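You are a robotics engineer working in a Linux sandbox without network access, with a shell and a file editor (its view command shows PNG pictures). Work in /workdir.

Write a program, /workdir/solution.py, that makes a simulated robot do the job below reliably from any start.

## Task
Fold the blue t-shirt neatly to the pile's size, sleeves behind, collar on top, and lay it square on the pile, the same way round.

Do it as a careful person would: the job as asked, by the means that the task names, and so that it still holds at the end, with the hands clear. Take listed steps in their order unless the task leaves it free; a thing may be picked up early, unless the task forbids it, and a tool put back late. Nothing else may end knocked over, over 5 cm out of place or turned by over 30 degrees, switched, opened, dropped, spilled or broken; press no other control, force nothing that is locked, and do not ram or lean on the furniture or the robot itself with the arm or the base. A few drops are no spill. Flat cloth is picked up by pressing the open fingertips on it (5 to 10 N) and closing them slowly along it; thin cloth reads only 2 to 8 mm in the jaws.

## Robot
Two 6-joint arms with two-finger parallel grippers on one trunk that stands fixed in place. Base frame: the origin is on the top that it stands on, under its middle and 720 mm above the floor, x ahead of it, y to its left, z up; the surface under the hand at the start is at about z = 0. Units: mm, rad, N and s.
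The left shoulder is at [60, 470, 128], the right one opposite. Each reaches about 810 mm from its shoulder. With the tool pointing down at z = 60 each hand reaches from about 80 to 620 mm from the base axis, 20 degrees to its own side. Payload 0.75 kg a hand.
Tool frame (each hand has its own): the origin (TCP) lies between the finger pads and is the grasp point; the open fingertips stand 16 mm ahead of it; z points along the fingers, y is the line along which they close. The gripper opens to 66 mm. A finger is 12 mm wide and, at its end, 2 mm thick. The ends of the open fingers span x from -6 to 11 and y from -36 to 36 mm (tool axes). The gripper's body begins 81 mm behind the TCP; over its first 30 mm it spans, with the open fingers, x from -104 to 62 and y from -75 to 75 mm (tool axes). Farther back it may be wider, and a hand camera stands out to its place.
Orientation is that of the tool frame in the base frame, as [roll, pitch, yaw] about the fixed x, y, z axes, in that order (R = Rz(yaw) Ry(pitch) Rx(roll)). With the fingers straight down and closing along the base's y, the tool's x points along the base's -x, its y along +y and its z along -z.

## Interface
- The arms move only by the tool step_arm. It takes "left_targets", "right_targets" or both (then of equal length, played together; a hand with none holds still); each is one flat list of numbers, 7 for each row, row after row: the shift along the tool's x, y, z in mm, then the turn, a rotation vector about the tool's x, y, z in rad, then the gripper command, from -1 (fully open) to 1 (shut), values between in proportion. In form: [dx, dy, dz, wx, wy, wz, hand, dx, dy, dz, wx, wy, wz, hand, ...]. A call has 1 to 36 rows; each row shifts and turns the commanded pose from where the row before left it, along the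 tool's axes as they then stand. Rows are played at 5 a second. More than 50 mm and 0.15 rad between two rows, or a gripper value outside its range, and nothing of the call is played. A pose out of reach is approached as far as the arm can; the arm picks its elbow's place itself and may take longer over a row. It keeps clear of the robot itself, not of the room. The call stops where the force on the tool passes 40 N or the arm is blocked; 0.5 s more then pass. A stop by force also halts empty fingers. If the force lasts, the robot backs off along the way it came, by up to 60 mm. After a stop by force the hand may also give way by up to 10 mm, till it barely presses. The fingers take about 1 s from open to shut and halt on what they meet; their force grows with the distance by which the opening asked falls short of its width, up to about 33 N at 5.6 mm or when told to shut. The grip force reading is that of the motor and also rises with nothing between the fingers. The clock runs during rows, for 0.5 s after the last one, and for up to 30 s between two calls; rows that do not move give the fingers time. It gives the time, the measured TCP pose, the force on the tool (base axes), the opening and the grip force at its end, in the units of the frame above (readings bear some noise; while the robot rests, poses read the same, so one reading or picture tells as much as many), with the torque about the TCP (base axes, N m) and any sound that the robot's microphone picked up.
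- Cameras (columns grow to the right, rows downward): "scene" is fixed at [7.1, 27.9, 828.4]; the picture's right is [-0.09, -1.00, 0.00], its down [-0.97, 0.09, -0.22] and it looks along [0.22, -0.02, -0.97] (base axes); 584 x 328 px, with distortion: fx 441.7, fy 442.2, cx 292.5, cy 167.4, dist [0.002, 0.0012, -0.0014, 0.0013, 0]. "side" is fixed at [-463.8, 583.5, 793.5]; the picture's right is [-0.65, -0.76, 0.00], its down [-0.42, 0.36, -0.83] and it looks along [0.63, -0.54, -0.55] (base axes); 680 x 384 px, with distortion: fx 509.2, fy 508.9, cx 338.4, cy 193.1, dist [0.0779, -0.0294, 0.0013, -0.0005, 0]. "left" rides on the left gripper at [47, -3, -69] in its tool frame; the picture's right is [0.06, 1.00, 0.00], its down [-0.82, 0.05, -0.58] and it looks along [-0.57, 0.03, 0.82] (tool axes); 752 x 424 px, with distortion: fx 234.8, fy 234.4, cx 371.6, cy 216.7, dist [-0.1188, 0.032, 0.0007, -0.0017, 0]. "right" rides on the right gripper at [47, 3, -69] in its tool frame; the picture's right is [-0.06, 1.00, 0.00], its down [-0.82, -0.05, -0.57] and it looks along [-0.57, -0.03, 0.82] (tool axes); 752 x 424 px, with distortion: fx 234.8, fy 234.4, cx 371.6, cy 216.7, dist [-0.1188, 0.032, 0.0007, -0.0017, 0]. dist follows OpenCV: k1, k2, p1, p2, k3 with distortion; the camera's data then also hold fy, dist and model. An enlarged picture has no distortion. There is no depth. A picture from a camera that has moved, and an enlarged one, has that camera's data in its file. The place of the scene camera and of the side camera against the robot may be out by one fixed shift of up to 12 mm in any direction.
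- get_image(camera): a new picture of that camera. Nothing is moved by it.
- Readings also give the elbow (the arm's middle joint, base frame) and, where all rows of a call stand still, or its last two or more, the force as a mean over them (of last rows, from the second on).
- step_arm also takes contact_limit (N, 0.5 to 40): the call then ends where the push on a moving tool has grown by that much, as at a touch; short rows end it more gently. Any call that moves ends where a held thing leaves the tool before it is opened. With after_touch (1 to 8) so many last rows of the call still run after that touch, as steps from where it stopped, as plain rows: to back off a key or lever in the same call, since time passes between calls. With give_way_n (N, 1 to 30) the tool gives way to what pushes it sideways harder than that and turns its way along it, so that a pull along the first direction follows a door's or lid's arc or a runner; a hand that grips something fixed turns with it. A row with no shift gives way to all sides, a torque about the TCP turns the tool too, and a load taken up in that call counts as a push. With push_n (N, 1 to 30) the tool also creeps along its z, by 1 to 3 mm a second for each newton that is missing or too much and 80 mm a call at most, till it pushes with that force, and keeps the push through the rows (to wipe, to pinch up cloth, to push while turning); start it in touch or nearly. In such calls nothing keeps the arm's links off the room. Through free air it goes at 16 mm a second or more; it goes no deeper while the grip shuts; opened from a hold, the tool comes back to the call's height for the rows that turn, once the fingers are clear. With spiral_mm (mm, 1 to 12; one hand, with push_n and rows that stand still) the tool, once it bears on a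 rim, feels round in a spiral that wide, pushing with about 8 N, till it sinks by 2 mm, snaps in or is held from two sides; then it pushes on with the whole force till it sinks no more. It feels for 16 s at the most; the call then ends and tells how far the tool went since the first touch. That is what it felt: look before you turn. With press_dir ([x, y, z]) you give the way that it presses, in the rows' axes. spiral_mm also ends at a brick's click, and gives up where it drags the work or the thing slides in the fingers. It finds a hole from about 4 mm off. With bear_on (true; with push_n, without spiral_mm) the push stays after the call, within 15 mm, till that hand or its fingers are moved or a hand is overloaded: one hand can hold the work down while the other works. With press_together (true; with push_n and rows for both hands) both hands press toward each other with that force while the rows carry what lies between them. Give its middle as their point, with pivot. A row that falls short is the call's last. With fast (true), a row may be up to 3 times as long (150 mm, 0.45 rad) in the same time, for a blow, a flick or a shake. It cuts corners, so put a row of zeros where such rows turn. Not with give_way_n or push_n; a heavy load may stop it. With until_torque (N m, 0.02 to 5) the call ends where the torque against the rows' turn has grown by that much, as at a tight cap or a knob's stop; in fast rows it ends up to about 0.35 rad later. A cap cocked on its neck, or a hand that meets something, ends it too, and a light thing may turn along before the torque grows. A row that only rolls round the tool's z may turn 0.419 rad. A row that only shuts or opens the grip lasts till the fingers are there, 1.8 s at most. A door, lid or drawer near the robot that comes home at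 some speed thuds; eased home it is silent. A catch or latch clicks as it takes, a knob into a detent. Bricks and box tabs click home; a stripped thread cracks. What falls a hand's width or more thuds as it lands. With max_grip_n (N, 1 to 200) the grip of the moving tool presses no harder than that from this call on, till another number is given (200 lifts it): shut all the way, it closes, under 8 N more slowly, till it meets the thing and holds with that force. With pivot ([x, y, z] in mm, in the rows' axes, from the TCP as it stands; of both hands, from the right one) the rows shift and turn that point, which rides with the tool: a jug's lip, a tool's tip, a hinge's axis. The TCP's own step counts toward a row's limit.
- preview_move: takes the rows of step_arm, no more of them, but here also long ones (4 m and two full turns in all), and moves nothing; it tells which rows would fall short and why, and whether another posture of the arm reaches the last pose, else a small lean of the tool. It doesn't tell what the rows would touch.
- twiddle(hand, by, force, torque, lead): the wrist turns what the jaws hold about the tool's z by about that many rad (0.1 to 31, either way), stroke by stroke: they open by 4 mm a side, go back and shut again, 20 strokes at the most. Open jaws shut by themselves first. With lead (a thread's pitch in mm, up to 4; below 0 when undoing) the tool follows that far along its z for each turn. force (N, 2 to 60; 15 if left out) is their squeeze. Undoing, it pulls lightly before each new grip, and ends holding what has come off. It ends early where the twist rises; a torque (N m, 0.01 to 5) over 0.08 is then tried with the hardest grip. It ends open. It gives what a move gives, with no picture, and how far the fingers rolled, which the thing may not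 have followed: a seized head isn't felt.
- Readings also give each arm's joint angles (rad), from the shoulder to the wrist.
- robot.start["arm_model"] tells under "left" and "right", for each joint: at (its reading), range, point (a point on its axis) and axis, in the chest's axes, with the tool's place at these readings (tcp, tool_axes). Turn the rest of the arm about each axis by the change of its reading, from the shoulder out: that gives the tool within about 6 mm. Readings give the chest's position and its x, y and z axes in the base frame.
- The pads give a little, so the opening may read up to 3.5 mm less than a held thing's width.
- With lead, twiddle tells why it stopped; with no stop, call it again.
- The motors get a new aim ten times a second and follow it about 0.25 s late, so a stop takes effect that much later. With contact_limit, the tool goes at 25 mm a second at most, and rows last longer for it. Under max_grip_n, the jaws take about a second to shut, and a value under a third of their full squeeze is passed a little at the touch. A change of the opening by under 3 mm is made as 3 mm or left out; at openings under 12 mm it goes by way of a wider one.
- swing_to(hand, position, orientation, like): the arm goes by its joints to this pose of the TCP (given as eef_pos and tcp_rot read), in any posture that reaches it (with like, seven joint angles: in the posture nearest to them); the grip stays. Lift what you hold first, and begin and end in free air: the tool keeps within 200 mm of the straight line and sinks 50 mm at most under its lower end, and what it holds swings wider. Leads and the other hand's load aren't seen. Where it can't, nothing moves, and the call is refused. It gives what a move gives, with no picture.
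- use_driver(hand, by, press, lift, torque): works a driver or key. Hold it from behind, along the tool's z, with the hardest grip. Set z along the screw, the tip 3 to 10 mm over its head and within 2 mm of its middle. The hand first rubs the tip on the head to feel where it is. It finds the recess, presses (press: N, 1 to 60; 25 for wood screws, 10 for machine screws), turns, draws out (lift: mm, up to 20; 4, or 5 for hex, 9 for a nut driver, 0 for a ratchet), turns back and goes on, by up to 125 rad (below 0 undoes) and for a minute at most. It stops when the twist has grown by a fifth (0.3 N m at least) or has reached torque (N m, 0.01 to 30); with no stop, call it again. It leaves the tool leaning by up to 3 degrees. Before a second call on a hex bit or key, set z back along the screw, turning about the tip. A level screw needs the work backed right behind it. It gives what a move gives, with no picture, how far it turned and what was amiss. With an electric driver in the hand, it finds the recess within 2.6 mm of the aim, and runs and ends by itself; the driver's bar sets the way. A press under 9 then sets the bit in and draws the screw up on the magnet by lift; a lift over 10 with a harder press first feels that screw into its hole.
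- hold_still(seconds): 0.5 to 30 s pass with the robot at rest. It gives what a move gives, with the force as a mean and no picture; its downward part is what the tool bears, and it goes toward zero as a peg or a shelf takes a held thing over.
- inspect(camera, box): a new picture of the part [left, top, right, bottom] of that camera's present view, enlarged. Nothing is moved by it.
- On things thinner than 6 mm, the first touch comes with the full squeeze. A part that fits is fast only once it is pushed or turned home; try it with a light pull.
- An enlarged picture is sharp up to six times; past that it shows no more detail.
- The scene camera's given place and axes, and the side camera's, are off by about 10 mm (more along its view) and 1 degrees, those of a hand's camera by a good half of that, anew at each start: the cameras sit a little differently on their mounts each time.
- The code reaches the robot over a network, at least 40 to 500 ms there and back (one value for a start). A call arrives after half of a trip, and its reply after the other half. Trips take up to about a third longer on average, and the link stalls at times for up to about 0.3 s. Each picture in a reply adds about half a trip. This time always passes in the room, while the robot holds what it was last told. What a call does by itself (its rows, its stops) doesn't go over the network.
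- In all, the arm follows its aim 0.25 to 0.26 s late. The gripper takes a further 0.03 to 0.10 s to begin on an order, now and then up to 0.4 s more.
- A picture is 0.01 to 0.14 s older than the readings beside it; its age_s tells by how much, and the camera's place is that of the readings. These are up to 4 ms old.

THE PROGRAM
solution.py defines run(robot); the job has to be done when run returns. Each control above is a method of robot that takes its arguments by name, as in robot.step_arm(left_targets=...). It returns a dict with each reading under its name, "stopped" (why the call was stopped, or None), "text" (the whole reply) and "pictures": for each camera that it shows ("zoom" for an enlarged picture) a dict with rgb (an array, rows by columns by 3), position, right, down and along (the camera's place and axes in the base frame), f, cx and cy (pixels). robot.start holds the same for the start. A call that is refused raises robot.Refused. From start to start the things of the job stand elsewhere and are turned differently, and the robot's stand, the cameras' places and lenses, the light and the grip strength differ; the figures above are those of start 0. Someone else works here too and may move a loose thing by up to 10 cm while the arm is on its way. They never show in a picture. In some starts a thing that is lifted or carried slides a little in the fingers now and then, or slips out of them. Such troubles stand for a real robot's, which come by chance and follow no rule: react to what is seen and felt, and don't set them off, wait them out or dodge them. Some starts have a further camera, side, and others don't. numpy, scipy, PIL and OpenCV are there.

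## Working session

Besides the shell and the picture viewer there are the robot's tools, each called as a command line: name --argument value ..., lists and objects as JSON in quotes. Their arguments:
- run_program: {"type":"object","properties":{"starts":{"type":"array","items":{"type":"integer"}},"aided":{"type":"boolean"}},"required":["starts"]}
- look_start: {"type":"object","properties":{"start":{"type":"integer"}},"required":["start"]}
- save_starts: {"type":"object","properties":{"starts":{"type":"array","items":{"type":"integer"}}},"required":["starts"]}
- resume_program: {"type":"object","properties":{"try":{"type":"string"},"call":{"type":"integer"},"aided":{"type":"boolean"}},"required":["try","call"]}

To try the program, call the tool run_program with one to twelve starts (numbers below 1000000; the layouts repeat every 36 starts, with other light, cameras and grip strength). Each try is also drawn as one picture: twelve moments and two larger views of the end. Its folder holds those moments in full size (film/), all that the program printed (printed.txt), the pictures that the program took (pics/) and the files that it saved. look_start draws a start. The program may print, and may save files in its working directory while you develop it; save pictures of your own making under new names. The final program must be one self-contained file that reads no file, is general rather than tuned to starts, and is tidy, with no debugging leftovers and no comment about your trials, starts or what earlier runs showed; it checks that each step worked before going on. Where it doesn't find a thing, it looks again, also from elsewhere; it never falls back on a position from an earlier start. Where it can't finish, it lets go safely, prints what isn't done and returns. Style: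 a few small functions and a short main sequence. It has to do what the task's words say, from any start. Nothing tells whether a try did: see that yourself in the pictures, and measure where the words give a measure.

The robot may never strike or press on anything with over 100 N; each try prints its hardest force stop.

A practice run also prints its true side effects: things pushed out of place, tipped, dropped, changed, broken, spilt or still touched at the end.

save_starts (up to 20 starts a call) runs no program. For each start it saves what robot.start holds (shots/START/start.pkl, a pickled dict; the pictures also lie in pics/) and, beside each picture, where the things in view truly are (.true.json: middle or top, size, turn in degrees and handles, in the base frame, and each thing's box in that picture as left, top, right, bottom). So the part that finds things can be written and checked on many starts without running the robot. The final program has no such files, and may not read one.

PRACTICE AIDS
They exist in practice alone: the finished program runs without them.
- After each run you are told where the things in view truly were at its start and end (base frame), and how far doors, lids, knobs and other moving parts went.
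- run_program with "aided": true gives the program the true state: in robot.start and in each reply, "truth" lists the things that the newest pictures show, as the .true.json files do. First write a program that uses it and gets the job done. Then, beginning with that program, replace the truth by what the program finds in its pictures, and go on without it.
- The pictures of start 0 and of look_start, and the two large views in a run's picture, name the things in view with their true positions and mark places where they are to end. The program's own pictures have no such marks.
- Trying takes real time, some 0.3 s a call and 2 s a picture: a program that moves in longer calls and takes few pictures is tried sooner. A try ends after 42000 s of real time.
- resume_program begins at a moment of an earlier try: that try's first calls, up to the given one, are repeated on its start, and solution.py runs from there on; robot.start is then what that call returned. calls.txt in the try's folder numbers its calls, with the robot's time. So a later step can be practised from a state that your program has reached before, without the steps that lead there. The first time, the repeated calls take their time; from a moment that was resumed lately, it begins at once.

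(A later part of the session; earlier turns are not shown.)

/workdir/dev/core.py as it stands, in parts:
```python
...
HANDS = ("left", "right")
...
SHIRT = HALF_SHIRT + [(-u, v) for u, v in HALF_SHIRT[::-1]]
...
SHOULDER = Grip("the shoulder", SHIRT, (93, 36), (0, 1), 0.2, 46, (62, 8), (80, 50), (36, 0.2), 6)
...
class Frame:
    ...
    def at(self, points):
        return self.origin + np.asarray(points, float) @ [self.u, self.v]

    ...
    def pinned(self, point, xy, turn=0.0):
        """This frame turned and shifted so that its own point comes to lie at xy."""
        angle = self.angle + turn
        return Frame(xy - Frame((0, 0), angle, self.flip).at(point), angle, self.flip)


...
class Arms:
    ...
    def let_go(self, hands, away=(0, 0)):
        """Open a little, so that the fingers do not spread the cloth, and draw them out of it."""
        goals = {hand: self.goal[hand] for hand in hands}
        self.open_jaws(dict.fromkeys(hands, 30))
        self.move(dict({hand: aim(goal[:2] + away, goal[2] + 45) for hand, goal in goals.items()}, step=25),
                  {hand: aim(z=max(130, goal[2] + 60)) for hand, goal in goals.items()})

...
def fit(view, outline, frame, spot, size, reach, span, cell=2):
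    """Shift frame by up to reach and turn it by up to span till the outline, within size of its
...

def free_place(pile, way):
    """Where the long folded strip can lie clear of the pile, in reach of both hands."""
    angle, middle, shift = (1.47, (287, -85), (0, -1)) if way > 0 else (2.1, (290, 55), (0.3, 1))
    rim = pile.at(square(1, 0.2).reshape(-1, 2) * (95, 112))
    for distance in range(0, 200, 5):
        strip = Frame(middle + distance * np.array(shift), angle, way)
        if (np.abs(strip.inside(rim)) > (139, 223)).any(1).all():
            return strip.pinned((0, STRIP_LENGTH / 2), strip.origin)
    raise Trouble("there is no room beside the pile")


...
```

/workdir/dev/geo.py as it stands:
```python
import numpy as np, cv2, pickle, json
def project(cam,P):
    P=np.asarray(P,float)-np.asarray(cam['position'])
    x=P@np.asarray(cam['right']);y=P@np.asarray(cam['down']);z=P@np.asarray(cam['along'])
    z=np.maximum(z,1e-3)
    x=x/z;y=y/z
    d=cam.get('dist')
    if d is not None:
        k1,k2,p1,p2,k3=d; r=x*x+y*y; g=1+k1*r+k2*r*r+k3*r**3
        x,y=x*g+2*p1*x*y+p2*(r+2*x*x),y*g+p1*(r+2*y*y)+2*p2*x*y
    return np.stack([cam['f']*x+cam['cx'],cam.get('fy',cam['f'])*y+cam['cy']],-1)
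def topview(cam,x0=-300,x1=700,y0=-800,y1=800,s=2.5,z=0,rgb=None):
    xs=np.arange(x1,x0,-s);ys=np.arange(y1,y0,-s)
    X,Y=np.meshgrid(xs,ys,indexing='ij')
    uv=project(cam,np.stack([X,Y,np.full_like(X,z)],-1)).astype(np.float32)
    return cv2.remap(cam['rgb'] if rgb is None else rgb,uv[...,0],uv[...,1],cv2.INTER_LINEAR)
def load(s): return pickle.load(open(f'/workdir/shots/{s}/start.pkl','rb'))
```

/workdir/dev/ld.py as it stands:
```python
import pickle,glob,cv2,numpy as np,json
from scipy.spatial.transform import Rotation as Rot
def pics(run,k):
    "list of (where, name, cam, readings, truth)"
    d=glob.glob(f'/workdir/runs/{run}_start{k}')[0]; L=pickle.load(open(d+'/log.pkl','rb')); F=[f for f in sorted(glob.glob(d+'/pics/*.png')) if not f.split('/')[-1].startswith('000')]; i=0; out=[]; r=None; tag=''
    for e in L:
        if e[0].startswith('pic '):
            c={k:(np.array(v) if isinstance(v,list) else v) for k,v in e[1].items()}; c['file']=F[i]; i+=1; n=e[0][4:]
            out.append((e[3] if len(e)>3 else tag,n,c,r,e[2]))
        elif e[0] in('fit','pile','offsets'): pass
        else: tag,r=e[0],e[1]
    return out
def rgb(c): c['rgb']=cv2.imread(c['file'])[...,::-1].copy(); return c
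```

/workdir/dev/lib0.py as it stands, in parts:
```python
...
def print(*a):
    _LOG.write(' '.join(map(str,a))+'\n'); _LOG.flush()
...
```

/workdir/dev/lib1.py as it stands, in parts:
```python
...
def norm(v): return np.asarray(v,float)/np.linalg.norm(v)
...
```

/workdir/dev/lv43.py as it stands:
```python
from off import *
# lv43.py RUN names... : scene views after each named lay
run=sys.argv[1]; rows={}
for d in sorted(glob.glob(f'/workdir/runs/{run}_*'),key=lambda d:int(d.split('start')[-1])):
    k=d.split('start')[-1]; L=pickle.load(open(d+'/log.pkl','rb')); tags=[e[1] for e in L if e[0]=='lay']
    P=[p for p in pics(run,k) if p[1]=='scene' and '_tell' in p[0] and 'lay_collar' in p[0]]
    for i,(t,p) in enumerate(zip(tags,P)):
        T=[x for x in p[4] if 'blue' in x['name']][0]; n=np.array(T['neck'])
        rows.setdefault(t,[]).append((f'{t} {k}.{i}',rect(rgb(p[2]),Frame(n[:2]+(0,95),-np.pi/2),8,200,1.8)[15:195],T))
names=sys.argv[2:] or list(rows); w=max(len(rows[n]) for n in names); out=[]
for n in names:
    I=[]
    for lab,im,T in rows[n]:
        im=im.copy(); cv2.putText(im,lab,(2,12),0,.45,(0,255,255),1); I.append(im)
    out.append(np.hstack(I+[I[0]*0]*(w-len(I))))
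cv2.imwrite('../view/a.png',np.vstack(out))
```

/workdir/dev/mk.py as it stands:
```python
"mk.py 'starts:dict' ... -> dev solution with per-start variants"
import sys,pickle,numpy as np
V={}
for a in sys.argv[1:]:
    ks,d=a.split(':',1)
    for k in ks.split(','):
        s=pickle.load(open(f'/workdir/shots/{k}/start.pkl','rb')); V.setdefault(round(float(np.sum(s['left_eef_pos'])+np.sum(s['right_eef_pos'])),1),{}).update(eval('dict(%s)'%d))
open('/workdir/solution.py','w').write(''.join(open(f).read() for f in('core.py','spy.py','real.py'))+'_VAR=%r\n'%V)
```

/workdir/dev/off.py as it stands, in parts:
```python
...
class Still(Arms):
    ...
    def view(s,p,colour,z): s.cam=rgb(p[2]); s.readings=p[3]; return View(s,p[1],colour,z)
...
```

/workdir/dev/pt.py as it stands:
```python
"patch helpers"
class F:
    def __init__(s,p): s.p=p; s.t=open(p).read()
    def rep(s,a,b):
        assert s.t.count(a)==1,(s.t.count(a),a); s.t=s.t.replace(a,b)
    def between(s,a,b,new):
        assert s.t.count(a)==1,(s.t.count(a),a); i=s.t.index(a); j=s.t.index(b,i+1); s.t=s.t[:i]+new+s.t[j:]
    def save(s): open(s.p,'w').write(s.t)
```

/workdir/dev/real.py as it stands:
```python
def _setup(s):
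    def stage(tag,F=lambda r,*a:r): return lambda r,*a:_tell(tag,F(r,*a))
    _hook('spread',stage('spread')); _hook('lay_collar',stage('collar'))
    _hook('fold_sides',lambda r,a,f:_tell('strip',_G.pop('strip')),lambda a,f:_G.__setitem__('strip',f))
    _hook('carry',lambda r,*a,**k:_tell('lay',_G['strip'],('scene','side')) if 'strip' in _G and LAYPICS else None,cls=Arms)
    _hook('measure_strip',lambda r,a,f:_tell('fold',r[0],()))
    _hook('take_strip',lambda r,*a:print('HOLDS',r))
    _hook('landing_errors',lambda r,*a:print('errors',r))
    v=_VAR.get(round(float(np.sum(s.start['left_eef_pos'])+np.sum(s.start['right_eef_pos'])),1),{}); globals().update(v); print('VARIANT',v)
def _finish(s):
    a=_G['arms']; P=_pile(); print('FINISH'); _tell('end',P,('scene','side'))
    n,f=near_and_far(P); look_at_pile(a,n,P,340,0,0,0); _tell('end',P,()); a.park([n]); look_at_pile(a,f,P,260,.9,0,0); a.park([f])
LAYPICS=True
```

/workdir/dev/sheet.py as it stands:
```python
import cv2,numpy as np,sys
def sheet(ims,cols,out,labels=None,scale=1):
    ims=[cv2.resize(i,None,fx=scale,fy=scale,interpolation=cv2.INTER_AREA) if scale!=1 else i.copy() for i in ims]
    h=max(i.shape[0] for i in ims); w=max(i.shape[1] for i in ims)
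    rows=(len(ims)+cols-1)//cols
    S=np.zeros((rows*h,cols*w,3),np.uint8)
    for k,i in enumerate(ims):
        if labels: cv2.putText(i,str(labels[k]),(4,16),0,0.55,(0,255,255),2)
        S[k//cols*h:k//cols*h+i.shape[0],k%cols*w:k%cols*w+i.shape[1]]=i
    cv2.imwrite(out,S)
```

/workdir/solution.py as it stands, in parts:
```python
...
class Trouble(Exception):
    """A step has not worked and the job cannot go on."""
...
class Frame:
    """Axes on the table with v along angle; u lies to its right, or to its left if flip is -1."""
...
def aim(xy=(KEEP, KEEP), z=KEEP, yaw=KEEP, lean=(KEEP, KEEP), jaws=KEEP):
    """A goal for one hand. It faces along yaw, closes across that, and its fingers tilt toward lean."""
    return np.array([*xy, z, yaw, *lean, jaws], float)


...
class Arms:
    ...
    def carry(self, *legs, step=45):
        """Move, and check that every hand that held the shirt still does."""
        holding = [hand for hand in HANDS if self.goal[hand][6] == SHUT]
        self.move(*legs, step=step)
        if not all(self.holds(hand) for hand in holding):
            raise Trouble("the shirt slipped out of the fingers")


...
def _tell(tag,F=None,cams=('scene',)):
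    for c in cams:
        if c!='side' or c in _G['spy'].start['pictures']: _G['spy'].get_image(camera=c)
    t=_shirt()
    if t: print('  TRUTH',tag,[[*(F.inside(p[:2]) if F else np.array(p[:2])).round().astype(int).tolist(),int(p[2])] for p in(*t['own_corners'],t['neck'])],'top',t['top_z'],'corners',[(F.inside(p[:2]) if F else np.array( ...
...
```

View /workdir/view/a.png

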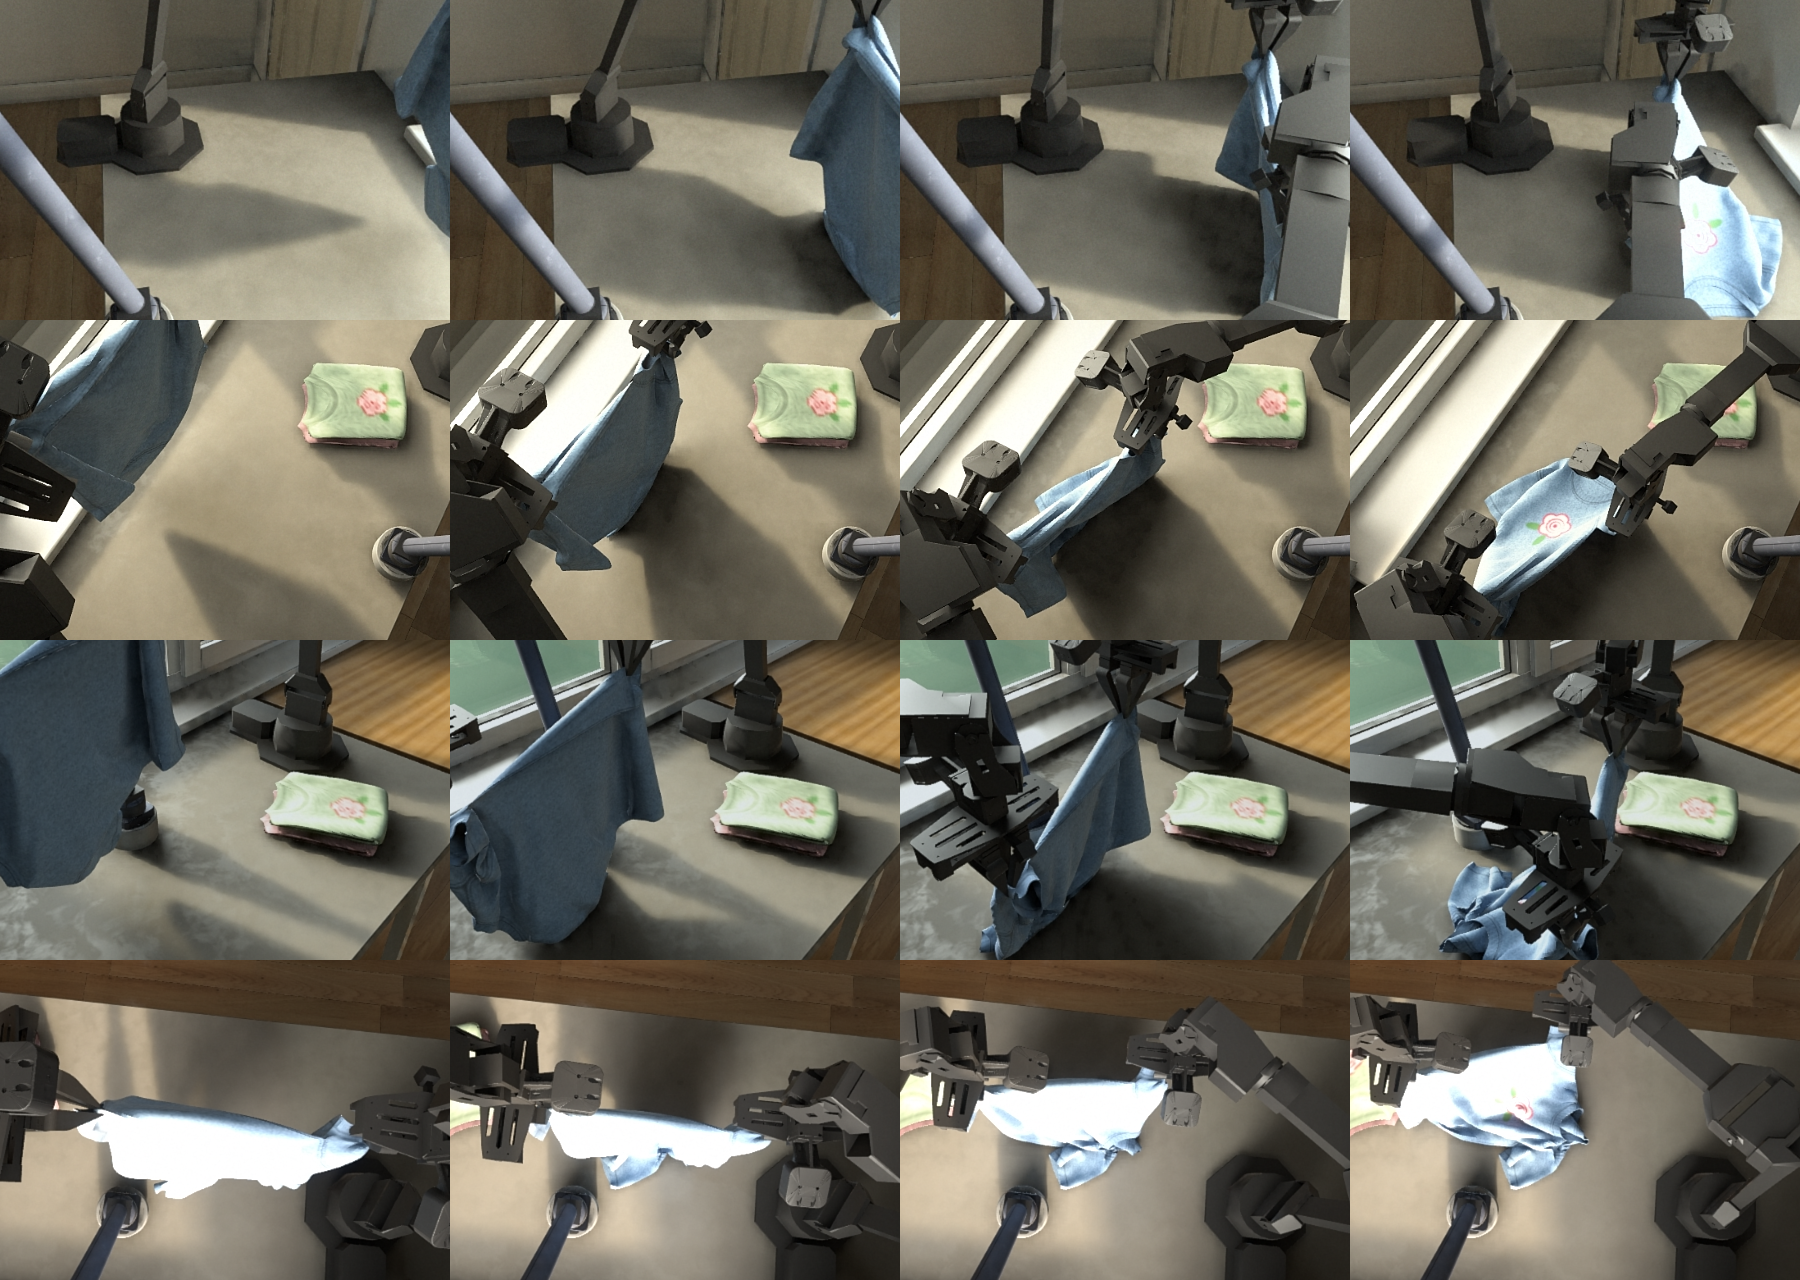

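```bash
cd /workdir/dev
cat > x44.py <<'E'
def lay_collar(arms, way):
    y, cuff = (-200, (180, 120)) if way > 0 else (0, (160, 105))
    def spot(ahead, left): return 282 + way * ahead, y + left
    def tell(tag,cams=('scene',)): _REC.append(('lay',tag)); _tell(tag,Frame(spot(0,0),np.pi/2,way),cams)
    first=[dict(left=aim(z=100), right=aim(z=200), step=30),
               dict(left=aim((270 + 40 * way, y + 170), 400, -np.pi / 2 * (1 + way / 2), (0, -0.3)),
                    right=aim((270 - 40 * way, y - 70), 300, np.pi / 2 * (1 + way / 2), (0, 0.2)))]
    V=dict(r={},r25=dict(near=25),r55=dict(near=55),y90=dict(yaw=np.pi/2),y0=dict(yaw=0),steep=dict(up=60),s30=dict(up=60,near=30),less=dict(less=50),far15=dict(near=-15))
    for i,name in enumerate(ORDER):
        o=dict(dict(near=0,yaw=np.pi,up=0,less=0),**V[name])
        def L(l,r,k=1,**p):
            l,r=np.array(l,float),np.array(r,float); d=np.linalg.norm(l-r); l[2]+=k*o['up']; l=r+(l-r)/np.linalg.norm(l-r)*(d-o['near'])
            return dict(left=aim(spot(*l[:2]),l[2]),right=aim(spot(*r[:2]),r[2]),**p)
        high=L((-70,215,530),(-70,-90,430),0); high['left'][3:6]=-np.pi/2,0,0; high['right'][3:6]=o['yaw'],0,0
        arms.carry(*(first if i==0 else [L((-20,300,330),(80,20,260),0,step=35)]),high,L((-90,205,480),(-85,-112,405),step=25))
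        tell('h'+name)
        arms.carry(L((-165,198,420),(-160,-120,345),step=20),L((-20-o['less'],360-o['less'],150),(*cuff,70),.3),step=35)
        tell(name)
    raise Trouble('end of test')
def _finish(s): pass
LAYPICS=False
ORDER=['r']
E
python3 - <<'E'
names=['r','r25','r55','y90','y0','steep','s30','less','far15']
ks=[4,5,9,10,11,18,20,26,27,28,29,30]
open('/tmp/a44','w').write('\n'.join(f'{k}:ORDER={[names[(i+2*j)%9] for j in range(5)]}' for i,k in enumerate(ks)))
E
mapfile -t A < /tmp/a44; python3 mk.py "${A[@]}"; cat x44.py >> ../solution.py; for k in 4 5; do python3 fake.py $k 2>/dev/null | tail -3; grep -E "VARIANT|Not done|WARN|CRASH" /tmp/log.txt; done
```

```text
VARIANT {'ORDER': ['r', 'r55', 'y0', 's30', 'far15']}
Not done: end of test
WARN 
VARIANT {'ORDER': ['r25', 'y90', 'steep', 'less', 'r']}
Not done: end of test
WARN take.home_in/polel:-37 take.pinch/polel:-42 take.pinch.press_and_shut/polel:-42 spread/polel:-36
```

run_program --starts '[4,5,9,10,11,18,20,26,27,28,29,30]' --aided true

```text
start 4: the program ran to its end; ended at 161 s after 89 calls; force stops 0; side effects: none; picture: runs/044_start4/film.png
truly, at the start (base frame, mm): blue t-shirt middle [202.0, -61.0, 25.0], its own corners (two of the hem, then the upper outer ends) [[240.0, -75.0, 2.0], [199.0, -27.0, 39.0], [178.0, 46.0, 18.0], [255.0, -166.0, 1.0]], the middle of its top edge [82.0, -9.0, 5.0], 22% lying open; folded t-shirt middle [163.0, 210.0, 31.0], turned 91.0 degrees
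truly, at the end (base frame, mm): blue t-shirt middle [272.0, 3.0, 11.0], its own corners (two of the hem, then the upper outer ends) [[291.0, 183.0, 2.0], [192.0, 123.0, 41.0], [69.0, -76.0, 1.0], [462.0, -44.0, -4.0]], the middle of its top edge [272.0, -185.0, 2.0], 73% lying open; folded t-shirt middle [163.0, 210.0, 31.0], turned 91.0 degrees; folded t-shirt middle [153.0, 206.0, 10.0], turned 88.0 degrees

start 5: the program ran to its end; ended at 158 s after 88 calls; force stops 0; side effects: none; picture: runs/044_start5/film.png
truly, at the start (base frame, mm): blue t-shirt middle [161.0, -160.0, 25.0], its own corners (two of the hem, then the upper outer ends) [[201.0, -168.0, 2.0], [153.0, -126.0, 39.0], [122.0, -58.0, 18.0], [229.0, -255.0, 1.0]], the middle of its top edge [34.0, -127.0, 5.0], 23% lying open; folded t-shirt middle [140.0, 219.0, 31.0], turned 62.0 degrees
truly, at the end (base frame, mm): blue t-shirt middle [269.0, -2.0, 9.0], its own corners (two of the hem, then the upper outer ends) [[297.0, 199.0, 2.0], [214.0, 128.0, 40.0], [96.0, -74.0, 1.0], [458.0, -64.0, -5.0]], the middle of its top edge [268.0, -192.0, 2.0], 69% lying open; folded t-shirt middle [140.0, 219.0, 31.0], turned 62.0 degrees; folded t-shirt middle [132.0, 216.0, 10.0], turned 59.0 degrees

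start 9: the program ran to its end; ended at 153 s after 88 calls; force stops 0; side effects: none; picture: runs/044_start9/film.png
truly, at the start (base frame, mm): blue t-shirt middle [189.0, -71.0, 25.0], its own corners (two of the hem, then the upper outer ends) [[225.0, -91.0, 2.0], [192.0, -36.0, 39.0], [183.0, 38.0, 18.0], [225.0, -182.0, 1.0]], the middle of its top edge [79.0, -1.0, 5.0], 23% lying open; folded t-shirt middle [170.0, 185.0, 31.0], turned 89.0 degrees; folded t-shirt middle [160.0, 183.0, 10.0], turned 87.0 degrees
truly, at the end (base frame, mm): blue t-shirt middle [270.0, -17.0, 12.0], its own corners (two of the hem, then the upper outer ends) [[307.0, 178.0, 2.0], [198.0, 109.0, 22.0], [147.0, -57.0, 1.0], [466.0, -73.0, -9.0]], the middle of its top edge [263.0, -206.0, 2.0], 70% lying open; folded t-shirt middle [179.0, 205.0, 31.0], turned 99.0 degrees; folded t-shirt middle [160.0, 183.0, 10.0], turned 87.0 degrees

start 10: the program ran to its end; ended at 160 s after 88 calls; force stops 0; side effects: none; picture: runs/044_start10/film.png
truly, at the start (base frame, mm): blue t-shirt middle [193.0, -71.0, 25.0], its own corners (two of the hem, then the upper outer ends) [[223.0, -99.0, 2.0], [204.0, -38.0, 39.0], [212.0, 36.0, 18.0], [203.0, -188.0, 1.0]], the middle of its top edge [102.0, 23.0, 5.0], 23% lying open; folded t-shirt middle [231.0, 267.0, 31.0], turned 85.0 degrees; folded t-shirt middle [221.0, 268.0, 10.0], turned 82.0 degrees
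truly, at the end (base frame, mm): blue t-shirt middle [271.0, -38.0, 8.0], its own corners (two of the hem, then the upper outer ends) [[317.0, 154.0, 2.0], [266.0, 73.0, 1.0], [131.0, -76.0, 1.0], [466.0, -85.0, -13.0]], the middle of its top edge [271.0, -229.0, 2.0], 70% lying open; folded t-shirt middle [231.0, 267.0, 31.0], turned 85.0 degrees; folded t-shirt middle [221.0, 268.0, 10.0], turned 82.0 degrees

start 11: the program ran to its end; ended at 175 s after 88 calls; force stops 0; side effects: none; picture: runs/044_start11/film.png
truly, at the start (base frame, mm): blue t-shirt middle [199.0, -123.0, 25.0], its own corners (two of the hem, then the upper outer ends) [[228.0, -151.0, 2.0], [210.0, -90.0, 39.0], [221.0, -16.0, 18.0], [205.0, -240.0, 1.0]], the middle of its top edge [110.0, -26.0, 5.0], 23% lying open; folded t-shirt middle [127.0, 233.0, 31.0], turned 117.0 degrees; folded t-shirt middle [121.0, 228.0, 10.0], turned 115.0 degrees
truly, at the end (base frame, mm): blue t-shirt middle [261.0, -4.0, 5.0], its own corners (two of the hem, then the upper outer ends) [[290.0, 190.0, 8.0], [204.0, 149.0, 2.0], [116.0, -71.0, 1.0], [416.0, -51.0, -65.0]], the middle of its top edge [274.0, -194.0, 2.0], 66% lying open; folded t-shirt middle [127.0, 233.0, 31.0], turned 117.0 degrees; folded t-shirt middle [121.0, 228.0, 10.0], turned 115.0 degrees

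start 18: the program ran to its end; ended at 158 s after 90 calls; force stops 0; side effects: none; picture: runs/044_start18/film.png
truly, at the start (base frame, mm): blue t-shirt middle [160.0, -99.0, 25.0], its own corners (two of the hem, then the upper outer ends) [[193.0, -123.0, 2.0], [167.0, -65.0, 39.0], [168.0, 10.0, 18.0], [181.0, -214.0, 1.0]], the middle of its top edge [60.0, -15.0, 5.0], 23% lying open; folded t-shirt middle [213.0, 203.0, 31.0], turned 118.0 degrees; folded t-shirt middle [207.0, 199.0, 10.0], turned 115.0 degrees
truly, at the end (base frame, mm): blue t-shirt middle [271.0, -13.0, 7.0], its own corners (two of the hem, then the upper outer ends) [[299.0, 192.0, 43.0], [229.0, 121.0, 43.0], [86.0, -95.0, 2.0], [411.0, -66.0, -122.0]], the middle of its top edge [300.0, -197.0, 2.0], 64% lying open; folded t-shirt middle [213.0, 203.0, 31.0], turned 118.0 degrees; folded t-shirt middle [207.0, 199.0, 10.0], turned 115.0 degrees

start 20: the program ran to its end; ended at 153 s after 90 calls; force stops 0; side effects: none; picture: runs/044_start20/film.png
truly, at the start (base frame, mm): blue t-shirt middle [230.0, -15.0, 25.0], its own corners (two of the hem, then the upper outer ends) [[266.0, -33.0, 2.0], [231.0, 20.0, 39.0], [221.0, 94.0, 18.0], [269.0, -125.0, 1.0]], the middle of its top edge [117.0, 52.0, 5.0], 23% lying open; folded t-shirt middle [230.0, 285.0, 31.0], turned 103.0 degrees; folded t-shirt middle [220.0, 273.0, 10.0], turned 101.0 degrees
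truly, at the end (base frame, mm): blue t-shirt middle [279.0, 21.0, 11.0], its own corners (two of the hem, then the upper outer ends) [[291.0, 164.0, 44.0], [199.0, 178.0, 17.0], [51.0, -27.0, 4.0], [458.0, -53.0, -3.0]], the middle of its top edge [246.0, -158.0, 9.0], 61% lying open; folded t-shirt middle [230.0, 285.0, 31.0], turned 103.0 degrees; folded t-shirt middle [220.0, 273.0, 10.0], turned 101.0 degrees

start 26: the program ran to its end; ended at 186 s after 88 calls; force stops 0; side effects: none; picture: runs/044_start26/film.png
truly, at the start (base frame, mm): blue t-shirt middle [175.0, -92.0, 25.0], its own corners (two of the hem, then the upper outer ends) [[206.0, -119.0, 2.0], [185.0, -59.0, 39.0], [193.0, 16.0, 18.0], [186.0, -209.0, 1.0]], the middle of its top edge [82.0, 0.0, 5.0], 22% lying open; folded t-shirt middle [235.0, 181.0, 31.0], turned 83.0 degrees; folded t-shirt middle [225.0, 184.0, 10.0], turned 81.0 degrees
truly, at the end (base frame, mm): blue t-shirt middle [279.0, -1.0, 19.0], its own corners (two of the hem, then the upper outer ends) [[302.0, 171.0, 43.0], [242.0, 130.0, 43.0], [96.0, 6.0, 2.0], [457.0, -71.0, -6.0]], the middle of its top edge [247.0, -182.0, 2.0], 61% lying open; folded t-shirt middle [235.0, 181.0, 31.0], turned 83.0 degrees; folded t-shirt middle [225.0, 184.0, 10.0], turned 81.0 degrees

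start 27: the program ran to its end; ended at 150 s after 88 calls; force stops 0; side effects: none; picture: runs/044_start27/film.png
truly, at the start (base frame, mm): blue t-shirt middle [226.0, -88.0, 25.0], its own corners (two of the hem, then the upper outer ends) [[255.0, -116.0, 2.0], [237.0, -55.0, 38.0], [248.0, 19.0, 18.0], [231.0, -205.0, 1.0]], the middle of its top edge [137.0, 9.0, 5.0], 23% lying open; folded t-shirt middle [260.0, 229.0, 31.0], turned 103.0 degrees; folded t-shirt middle [250.0, 216.0, 10.0], turned 100.0 degrees
truly, at the end (base frame, mm): blue t-shirt middle [250.0, -23.0, 15.0], its own corners (two of the hem, then the upper outer ends) [[224.0, 140.0, 43.0], [224.0, 102.0, 1.0], [63.0, -70.0, 1.0], [463.0, -63.0, 19.0]], the middle of its top edge [260.0, -208.0, 2.0], 61% lying open; folded t-shirt middle [260.0, 229.0, 31.0], turned 103.0 degrees; folded t-shirt middle [250.0, 216.0, 10.0], turned 100.0 degrees

start 28: the program ran to its end; ended at 159 s after 88 calls; force stops 0; side effects: none; picture: runs/044_start28/film.png
truly, at the start (base frame, mm): blue t-shirt middle [178.0, -77.0, 25.0], its own corners (two of the hem, then the upper outer ends) [[213.0, -97.0, 2.0], [180.0, -42.0, 39.0], [172.0, 32.0, 18.0], [212.0, -189.0, 1.0]], the middle of its top edge [68.0, -6.0, 5.0], 22% lying open; folded t-shirt middle [273.0, 261.0, 31.0], turned 65.0 degrees; folded t-shirt middle [264.0, 257.0, 10.0], turned 63.0 degrees
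truly, at the end (base frame, mm): blue t-shirt middle [265.0, 9.0, 12.0], its own corners (two of the hem, then the upper outer ends) [[272.0, 167.0, 50.0], [167.0, 166.0, 4.0], [52.0, -83.0, 5.0], [463.0, -72.0, -3.0]], the middle of its top edge [243.0, -159.0, 2.0], 60% lying open; folded t-shirt middle [273.0, 261.0, 31.0], turned 65.0 degrees; folded t-shirt middle [264.0, 257.0, 10.0], turned 63.0 degrees

start 29: the program ran to its end; ended at 152 s after 90 calls; force stops 0; side effects: none; picture: runs/044_start29/film.png
truly, at the start (base frame, mm): blue t-shirt middle [203.0, -7.0, 25.0], its own corners (two of the hem, then the upper outer ends) [[240.0, -23.0, 2.0], [202.0, 28.0, 39.0], [186.0, 101.0, 18.0], [249.0, -114.0, 1.0]], the middle of its top edge [86.0, 52.0, 5.0], 23% lying open; folded t-shirt middle [243.0, 286.0, 31.0], turned 114.0 degrees; folded t-shirt middle [235.0, 279.0, 10.0], turned 112.0 degrees
truly, at the end (base frame, mm): blue t-shirt middle [260.0, -3.0, 9.0], its own corners (two of the hem, then the upper outer ends) [[288.0, 185.0, 23.0], [164.0, 170.0, 10.0], [98.0, -75.0, 1.0], [457.0, -57.0, -3.0]], the middle of its top edge [259.0, -195.0, 2.0], 69% lying open; folded t-shirt middle [243.0, 286.0, 31.0], turned 114.0 degrees; folded t-shirt middle [235.0, 279.0, 10.0], turned 112.0 degrees

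start 30: the program ran to its end; ended at 180 s after 88 calls; force stops 0; side effects: none; picture: runs/044_start30/film.png
truly, at the start (base frame, mm): blue t-shirt middle [230.0, -38.0, 25.0], its own corners (two of the hem, then the upper outer ends) [[263.0, -61.0, 2.0], [236.0, -4.0, 39.0], [237.0, 72.0, 18.0], [253.0, -152.0, 1.0]], the middle of its top edge [129.0, 45.0, 5.0], 23% lying open; folded t-shirt middle [220.0, 252.0, 31.0], turned 63.0 degrees; folded t-shirt middle [211.0, 248.0, 10.0], turned 61.0 degrees
truly, at the end (base frame, mm): blue t-shirt middle [265.0, -30.0, 9.0], its own corners (two of the hem, then the upper outer ends) [[301.0, 172.0, 4.0], [221.0, 97.0, 2.0], [154.0, -76.0, 1.0], [460.0, -73.0, -4.0]], the middle of its top edge [267.0, -222.0, 2.0], 70% lying open; folded t-shirt middle [220.0, 252.0, 31.0], turned 63.0 degrees; folded t-shirt middle [211.0, 248.0, 10.0], turned 61.0 degrees
```

```bash
cd /workdir/dev; python3 lv43.py 044 r r25 r55 y90 y0 steep s30 less far15; cat > hg.py <<'E'
from off import *
run=sys.argv[1]; R={}
for d in sorted(glob.glob(f'/workdir/runs/{run}_*'),key=lambda d:int(d.split('start')[-1])):
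    k=d.split('start')[-1]; L=pickle.load(open(d+'/log.pkl','rb')); tags=[e[1] for e in L if e[0]=='lay']
    P=[p for p in pics(run,k) if p[1]=='scene' and '_tell' in p[0] and 'lay_collar' in p[0]]; pl=[]
    for t,p in zip(tags,P):
        T=[x for x in p[4] if 'blue' in x['name']][0]; n=np.array(T['neck']); c=np.array(T['own_corners'])
        R.setdefault(t,[]).append((n[2],np.linalg.norm(n-c[2]),np.linalg.norm(n-c[3]),c[2][2]))
        F=[x for x in p[4] if 'folded' in x['name'] and x['centre'][2]>25]
        if F: pl.append((t,np.int32(F[0]['centre'][:2]).tolist()))
    if pl and np.ptp([p[1] for p in pl],axis=0).max()>2: print(k,pl)
for t in sorted(R): print(t,np.mean(R[t],0),np.std(R[t],0))
E
python3 hg.py 044
```

```text
9 [('r55', [170, 185]), ('y0', [170, 185]), ('s30', [170, 185]), ('far15', [179, 205]), ('r25', [179, 205])]
far15 [  4.9 206.6 226.2   2. ] [ 3.7 10.5  5.2  1.7]
hfar15 [172.4 200.  228.   52.3] [ 4.6 13.9  4.   7.4]
hless [164.7 224.1 229.6  43. ] [2.2 8.2 2.8 4. ]
hr [164.9 221.2 230.6  45.4] [2.6 9.3 2.8 4.7]
hr25 [151.6 250.2 235.3  30.9] [3.2 3.7 3.4 7.6]
hr55 [149.  251.6 239.5  28.7] [3.5 3.3 1.8 9.7]
hs30 [167.4 235.8 231.4  91.9] [ 6.8 13.   3.7  8. ]
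hsteep [184.5 202.8 223.6  95.7] [ 3.8 11.8  4.5  8.4]
hy0 [169.  212.3 222.6  46. ] [ 3.5 12.   2.2  7.3]
hy90 [166.5 221.7 227.8  44.7] [ 2.5 10.9  3.   6.4]
less [  2.  220.3 238.7   1. ] [ 0.  16.9  3.6  0. ]
r [  7.4 228.3 224.5   1. ] [ 6.2 19.6  6.2  0. ]
r25 [  2.6 195.3 237.7   1. ] [ 1.  15.4  3.1  0. ]
r55 [  3.9 202.4 241.8   1. ] [ 1.1 15.   1.7  0. ]
s30 [  4.6 253.8 236.7   2.1] [2.1 6.8 2.3 1.6]
steep [ 10.  247.2 226.5   1.8] [5.3 8.1 4.8 1.1]
y0 [  2.  232.5 204.8   2.7] [ 0.  12.2  4.4  2.7]
y90 [  2.2 222.  218.1   1.8] [ 0.4 20.7  2.5  1.2]
```

View /workdir/view/a.png

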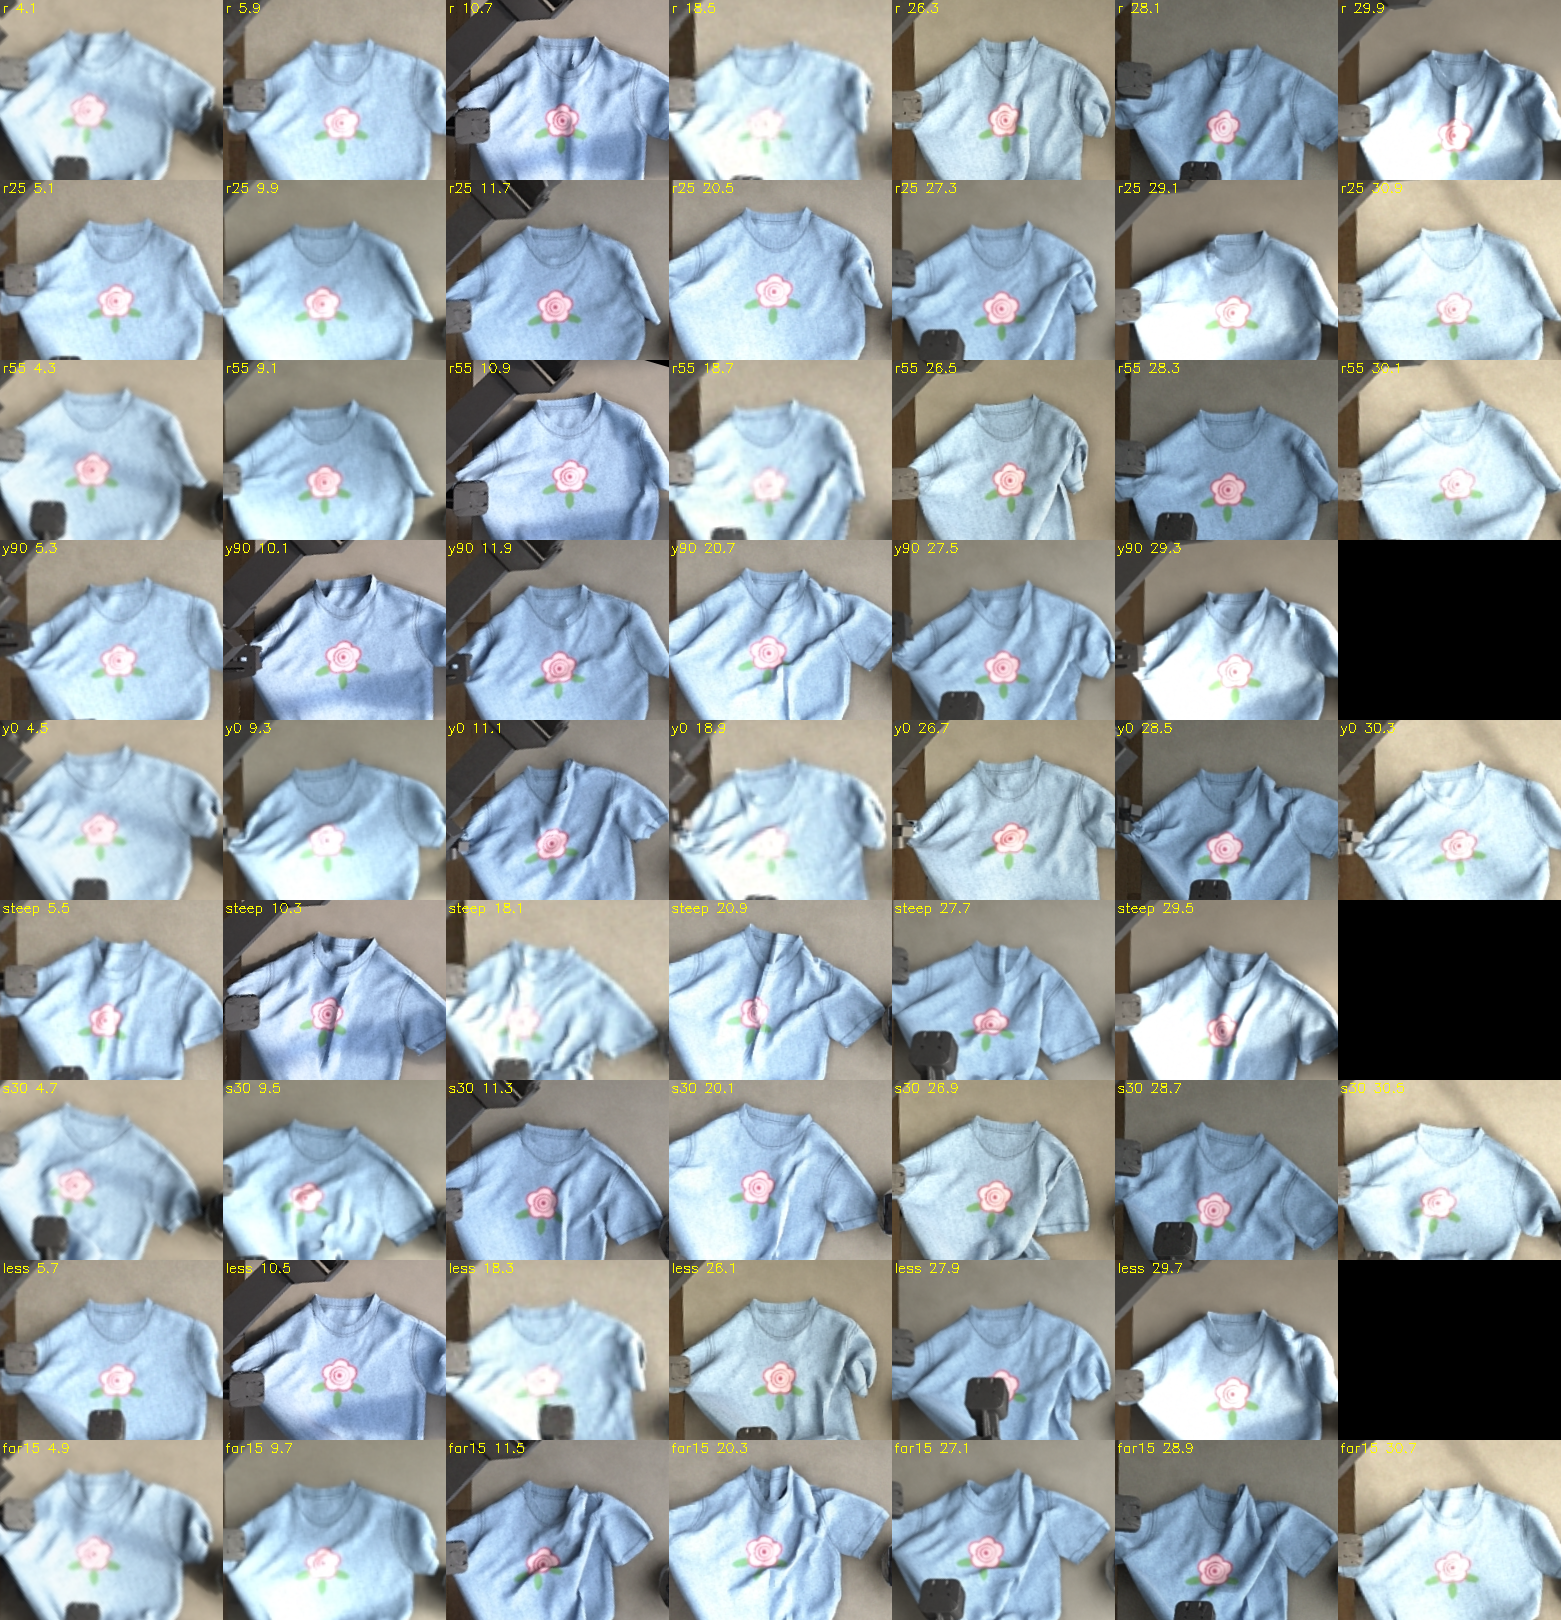

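```bash
cd /workdir/dev; cat > sf.py <<'E'
from off import *
R={}
for run in('043','044'):
  for d in sorted(glob.glob(f'/workdir/runs/{run}_*')):
    k=d.split('start')[-1]; L=pickle.load(open(d+'/log.pkl','rb')); tags=[e[1] for e in L if e[0]=='lay']
    if k=='1': continue
    P=[p for p in pics(run,k) if p[1]=='scene' and '_tell' in p[0] and 'lay_collar' in p[0]]
    for t,p in zip(tags,P):
        if t not in('base','wait','r25','r55'): continue
        n=np.array([x for x in p[4] if 'blue' in x['name']][0]['neck'][:2])
        F,s=fit(Still().view(p,blue,6),SHIRT,Frame((0,0),1.85,1).pinned((0,8),n),(50,8),(70,50),20,.35)
        R.setdefault(t,[]).append((*n,F.angle,*(F.at((93,36))-F.at((0,8))+n),s))
np.set_printoptions(precision=2)
for t in R: print(t,np.mean(R[t],0),np.std(R[t],0))
P=[p for p in pics('044',9) if p[1]=='scene' and '_tell' in p[0] and 'lay_collar' in p[0]]
cv2.imwrite('../view/a.png',np.hstack([cv2.imread(p[2]['file'])[40:,60:460] for p in P[4:8]]))
E
python3 sf.py; cat gs.py | head -20
```

```text
base [ 268.   -195.38    1.77  353.55 -149.71    0.86] [7.65 7.84 0.06 7.15 9.04 0.03]
wait [ 271.57 -195.      1.77  356.77 -149.23    0.86] [ 8.96 10.31  0.09  6.33  8.45  0.06]
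r55 [ 269.43 -223.29    1.74  356.2  -180.57    0.88] [6.25 7.69 0.09 5.74 6.7  0.07]
r25 [ 260.29 -210.      1.7   348.78 -170.31    0.85] [4.98 6.65 0.05 6.03 7.31 0.1 ]
from off import *
import re
R={0:[],1:[]}; Fs=[]
for run in sys.argv[1:]:
  for d in sorted(glob.glob(f'/workdir/runs/{run}_*')):
    k=d.split('start')[-1]; L=pickle.load(open(d+'/log.pkl','rb'))
    for h in HANDS:
        c=[e[1] for e in L if e[0]=='pic '+h][0]; r=[e[1] for e in L if e[0]=='park'][0]; Rr=Rotation.from_euler('xyz',r[h+'_tcp_rot'])
        y=cv2.undistortPoints(np.float64([[[c['cx'],0]]]),np.array([[c['f'],0,c['cx']],[0,c['fy'],c['cy']],[0,0,1]]),np.array(c['dist']))[0,0,1]
        Fs.append((round(c['f']),round(np.degrees(np.arctan(-y)),1),k))
    iF=[i for i,e in enumerate(L) if e[0].startswith('fold_sides')][0]; F=[Frame(*e[1:4]) for e in L[:iF] if e[0]=='fit'][-6:]; way=int(F[0].flip)
    hem0=Frame((0, 0), np.pi / 2 * (1 - way), way).pinned(HEM.point, (315, -15) if way > 0 else (162, 56))
    R[way>0].append([*F[2].at(HEM.point),np.degrees(wrap(F[2].angle-hem0.angle)),*F[5].at(SHOULDER.point),np.degrees(wrap(F[5].angle-np.pi/2-.3*way))])
print(sorted(Fs)[::8],sorted(Fs)[-12:])
for b in(0,1):
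    A=np.array(R[b]); print('AB'[b],'hem xy turn, shoulder xy turn'); print(' med',np.median(A,0),'\n min',A.min(0),'\n max',A.max(0))
print('guess A hem (162,56) shoulder',(282-80,44),' B hem (315,-15) shoulder',(362,-156))
```

View /workdir/view/a.png

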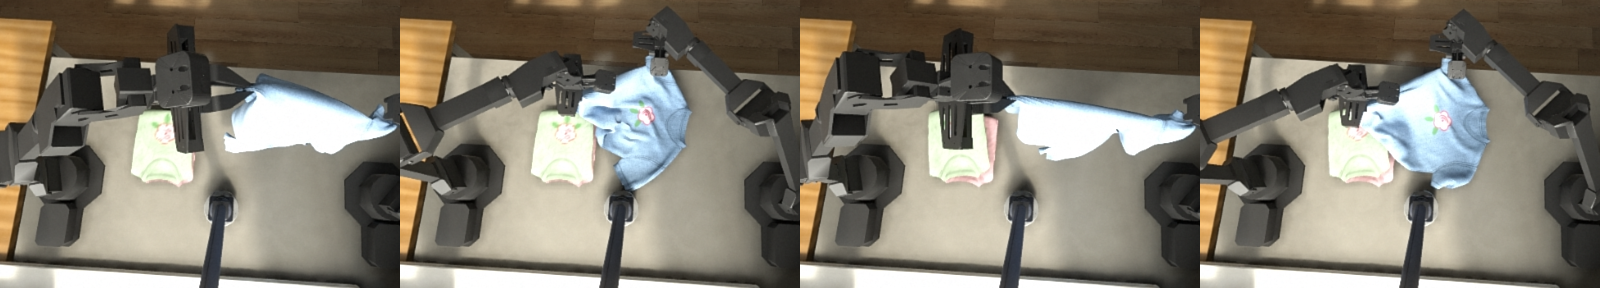

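```bash
cd /workdir/dev; cat > p17.py <<'E'
from pt import F
f=F('core.py')
i=f.t.index('def lay_collar'); j=f.t.index('def free_place')
f.t=f.t[:i]+'''def lay_collar(arms, way):
    """Hang the shirt by cuff and hem and lay its collar part flat; the right hand lets go. The cloth between the
    hands stays a little slack, or the collar would buckle. Gives the frame in which the shoulder is to be expected."""
    y = -200 if way > 0 else 0
    if way > 0:
        path = [((-70, 182, 519), (-70, -90, 430)), ((-89, 171, 472), (-85, -112, 405), 25),
                ((-164, 164, 412), (-160, -120, 345), 20), ((0, 332, 142), (180, 120, 70), 35)]
    else:
        path = [((-70, 215, 530), (-70, -90, 430)), ((-165, 198, 480), (-160, -120, 405), 25),
                ((-140, 216, 365), (-130, -100, 290), 35), ((-20, 360, 150), (160, 105, 70), 35)]

    def hold(hem, cuff, step=45):
        return dict({hand: aim((282 + way * ahead, y + left), z, yaw, (0, 0)) for hand, (ahead, left, z), yaw
                     in zip(HANDS, (hem, cuff), (-np.pi / 2, np.pi / 2 * (1 + way)))}, step=step)

    arms.carry(dict(left=aim(z=100), right=aim(z=200), step=30),
               dict(left=aim((270 + 40 * way, y + 160 - 10 * way), 400, -np.pi / 2 * (1 + way / 2), (0, -0.3)),
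                    right=aim((270 - 40 * way, y - 70), 300, np.pi / 2 * (1 + way / 2), (0, 0.2))),
               hold(*path[0]), hold(*path[1]))
    arms.carry(hold(*path[2]), hold(*path[3]))
    arms.let_go(["right"])
    return Frame((0, 0), 1.6 + 0.25 * way, way).pinned(SHOULDER.point, (282 + 74 * way, y + 50 - 4 * way))


'''+f.t[j:]
f.t=f.t.replace("y + 160 - 10 * way), 400","y + 170), 400")
f.save()
E
python3 p17.py; cp core.py core_v17.py; python3 mk.py; for k in 4 1; do python3 fake.py $k 2>/dev/null | tail -3; grep -E "VARIANT|Not done|WARN|CRASH" /tmp/log.txt; done; awk 'length>120' core.py
```

```text
VARIANT {}
Not done: the shirt does not lie within 25 mm of the pile's size and edges
WARN lay_on_pile/poler:-22 lay_on_pile/basel:-14
VARIANT {}
Not done: the shirt does not lie within 25 mm of the pile's size and edges
WARN spread/basel:-42
```

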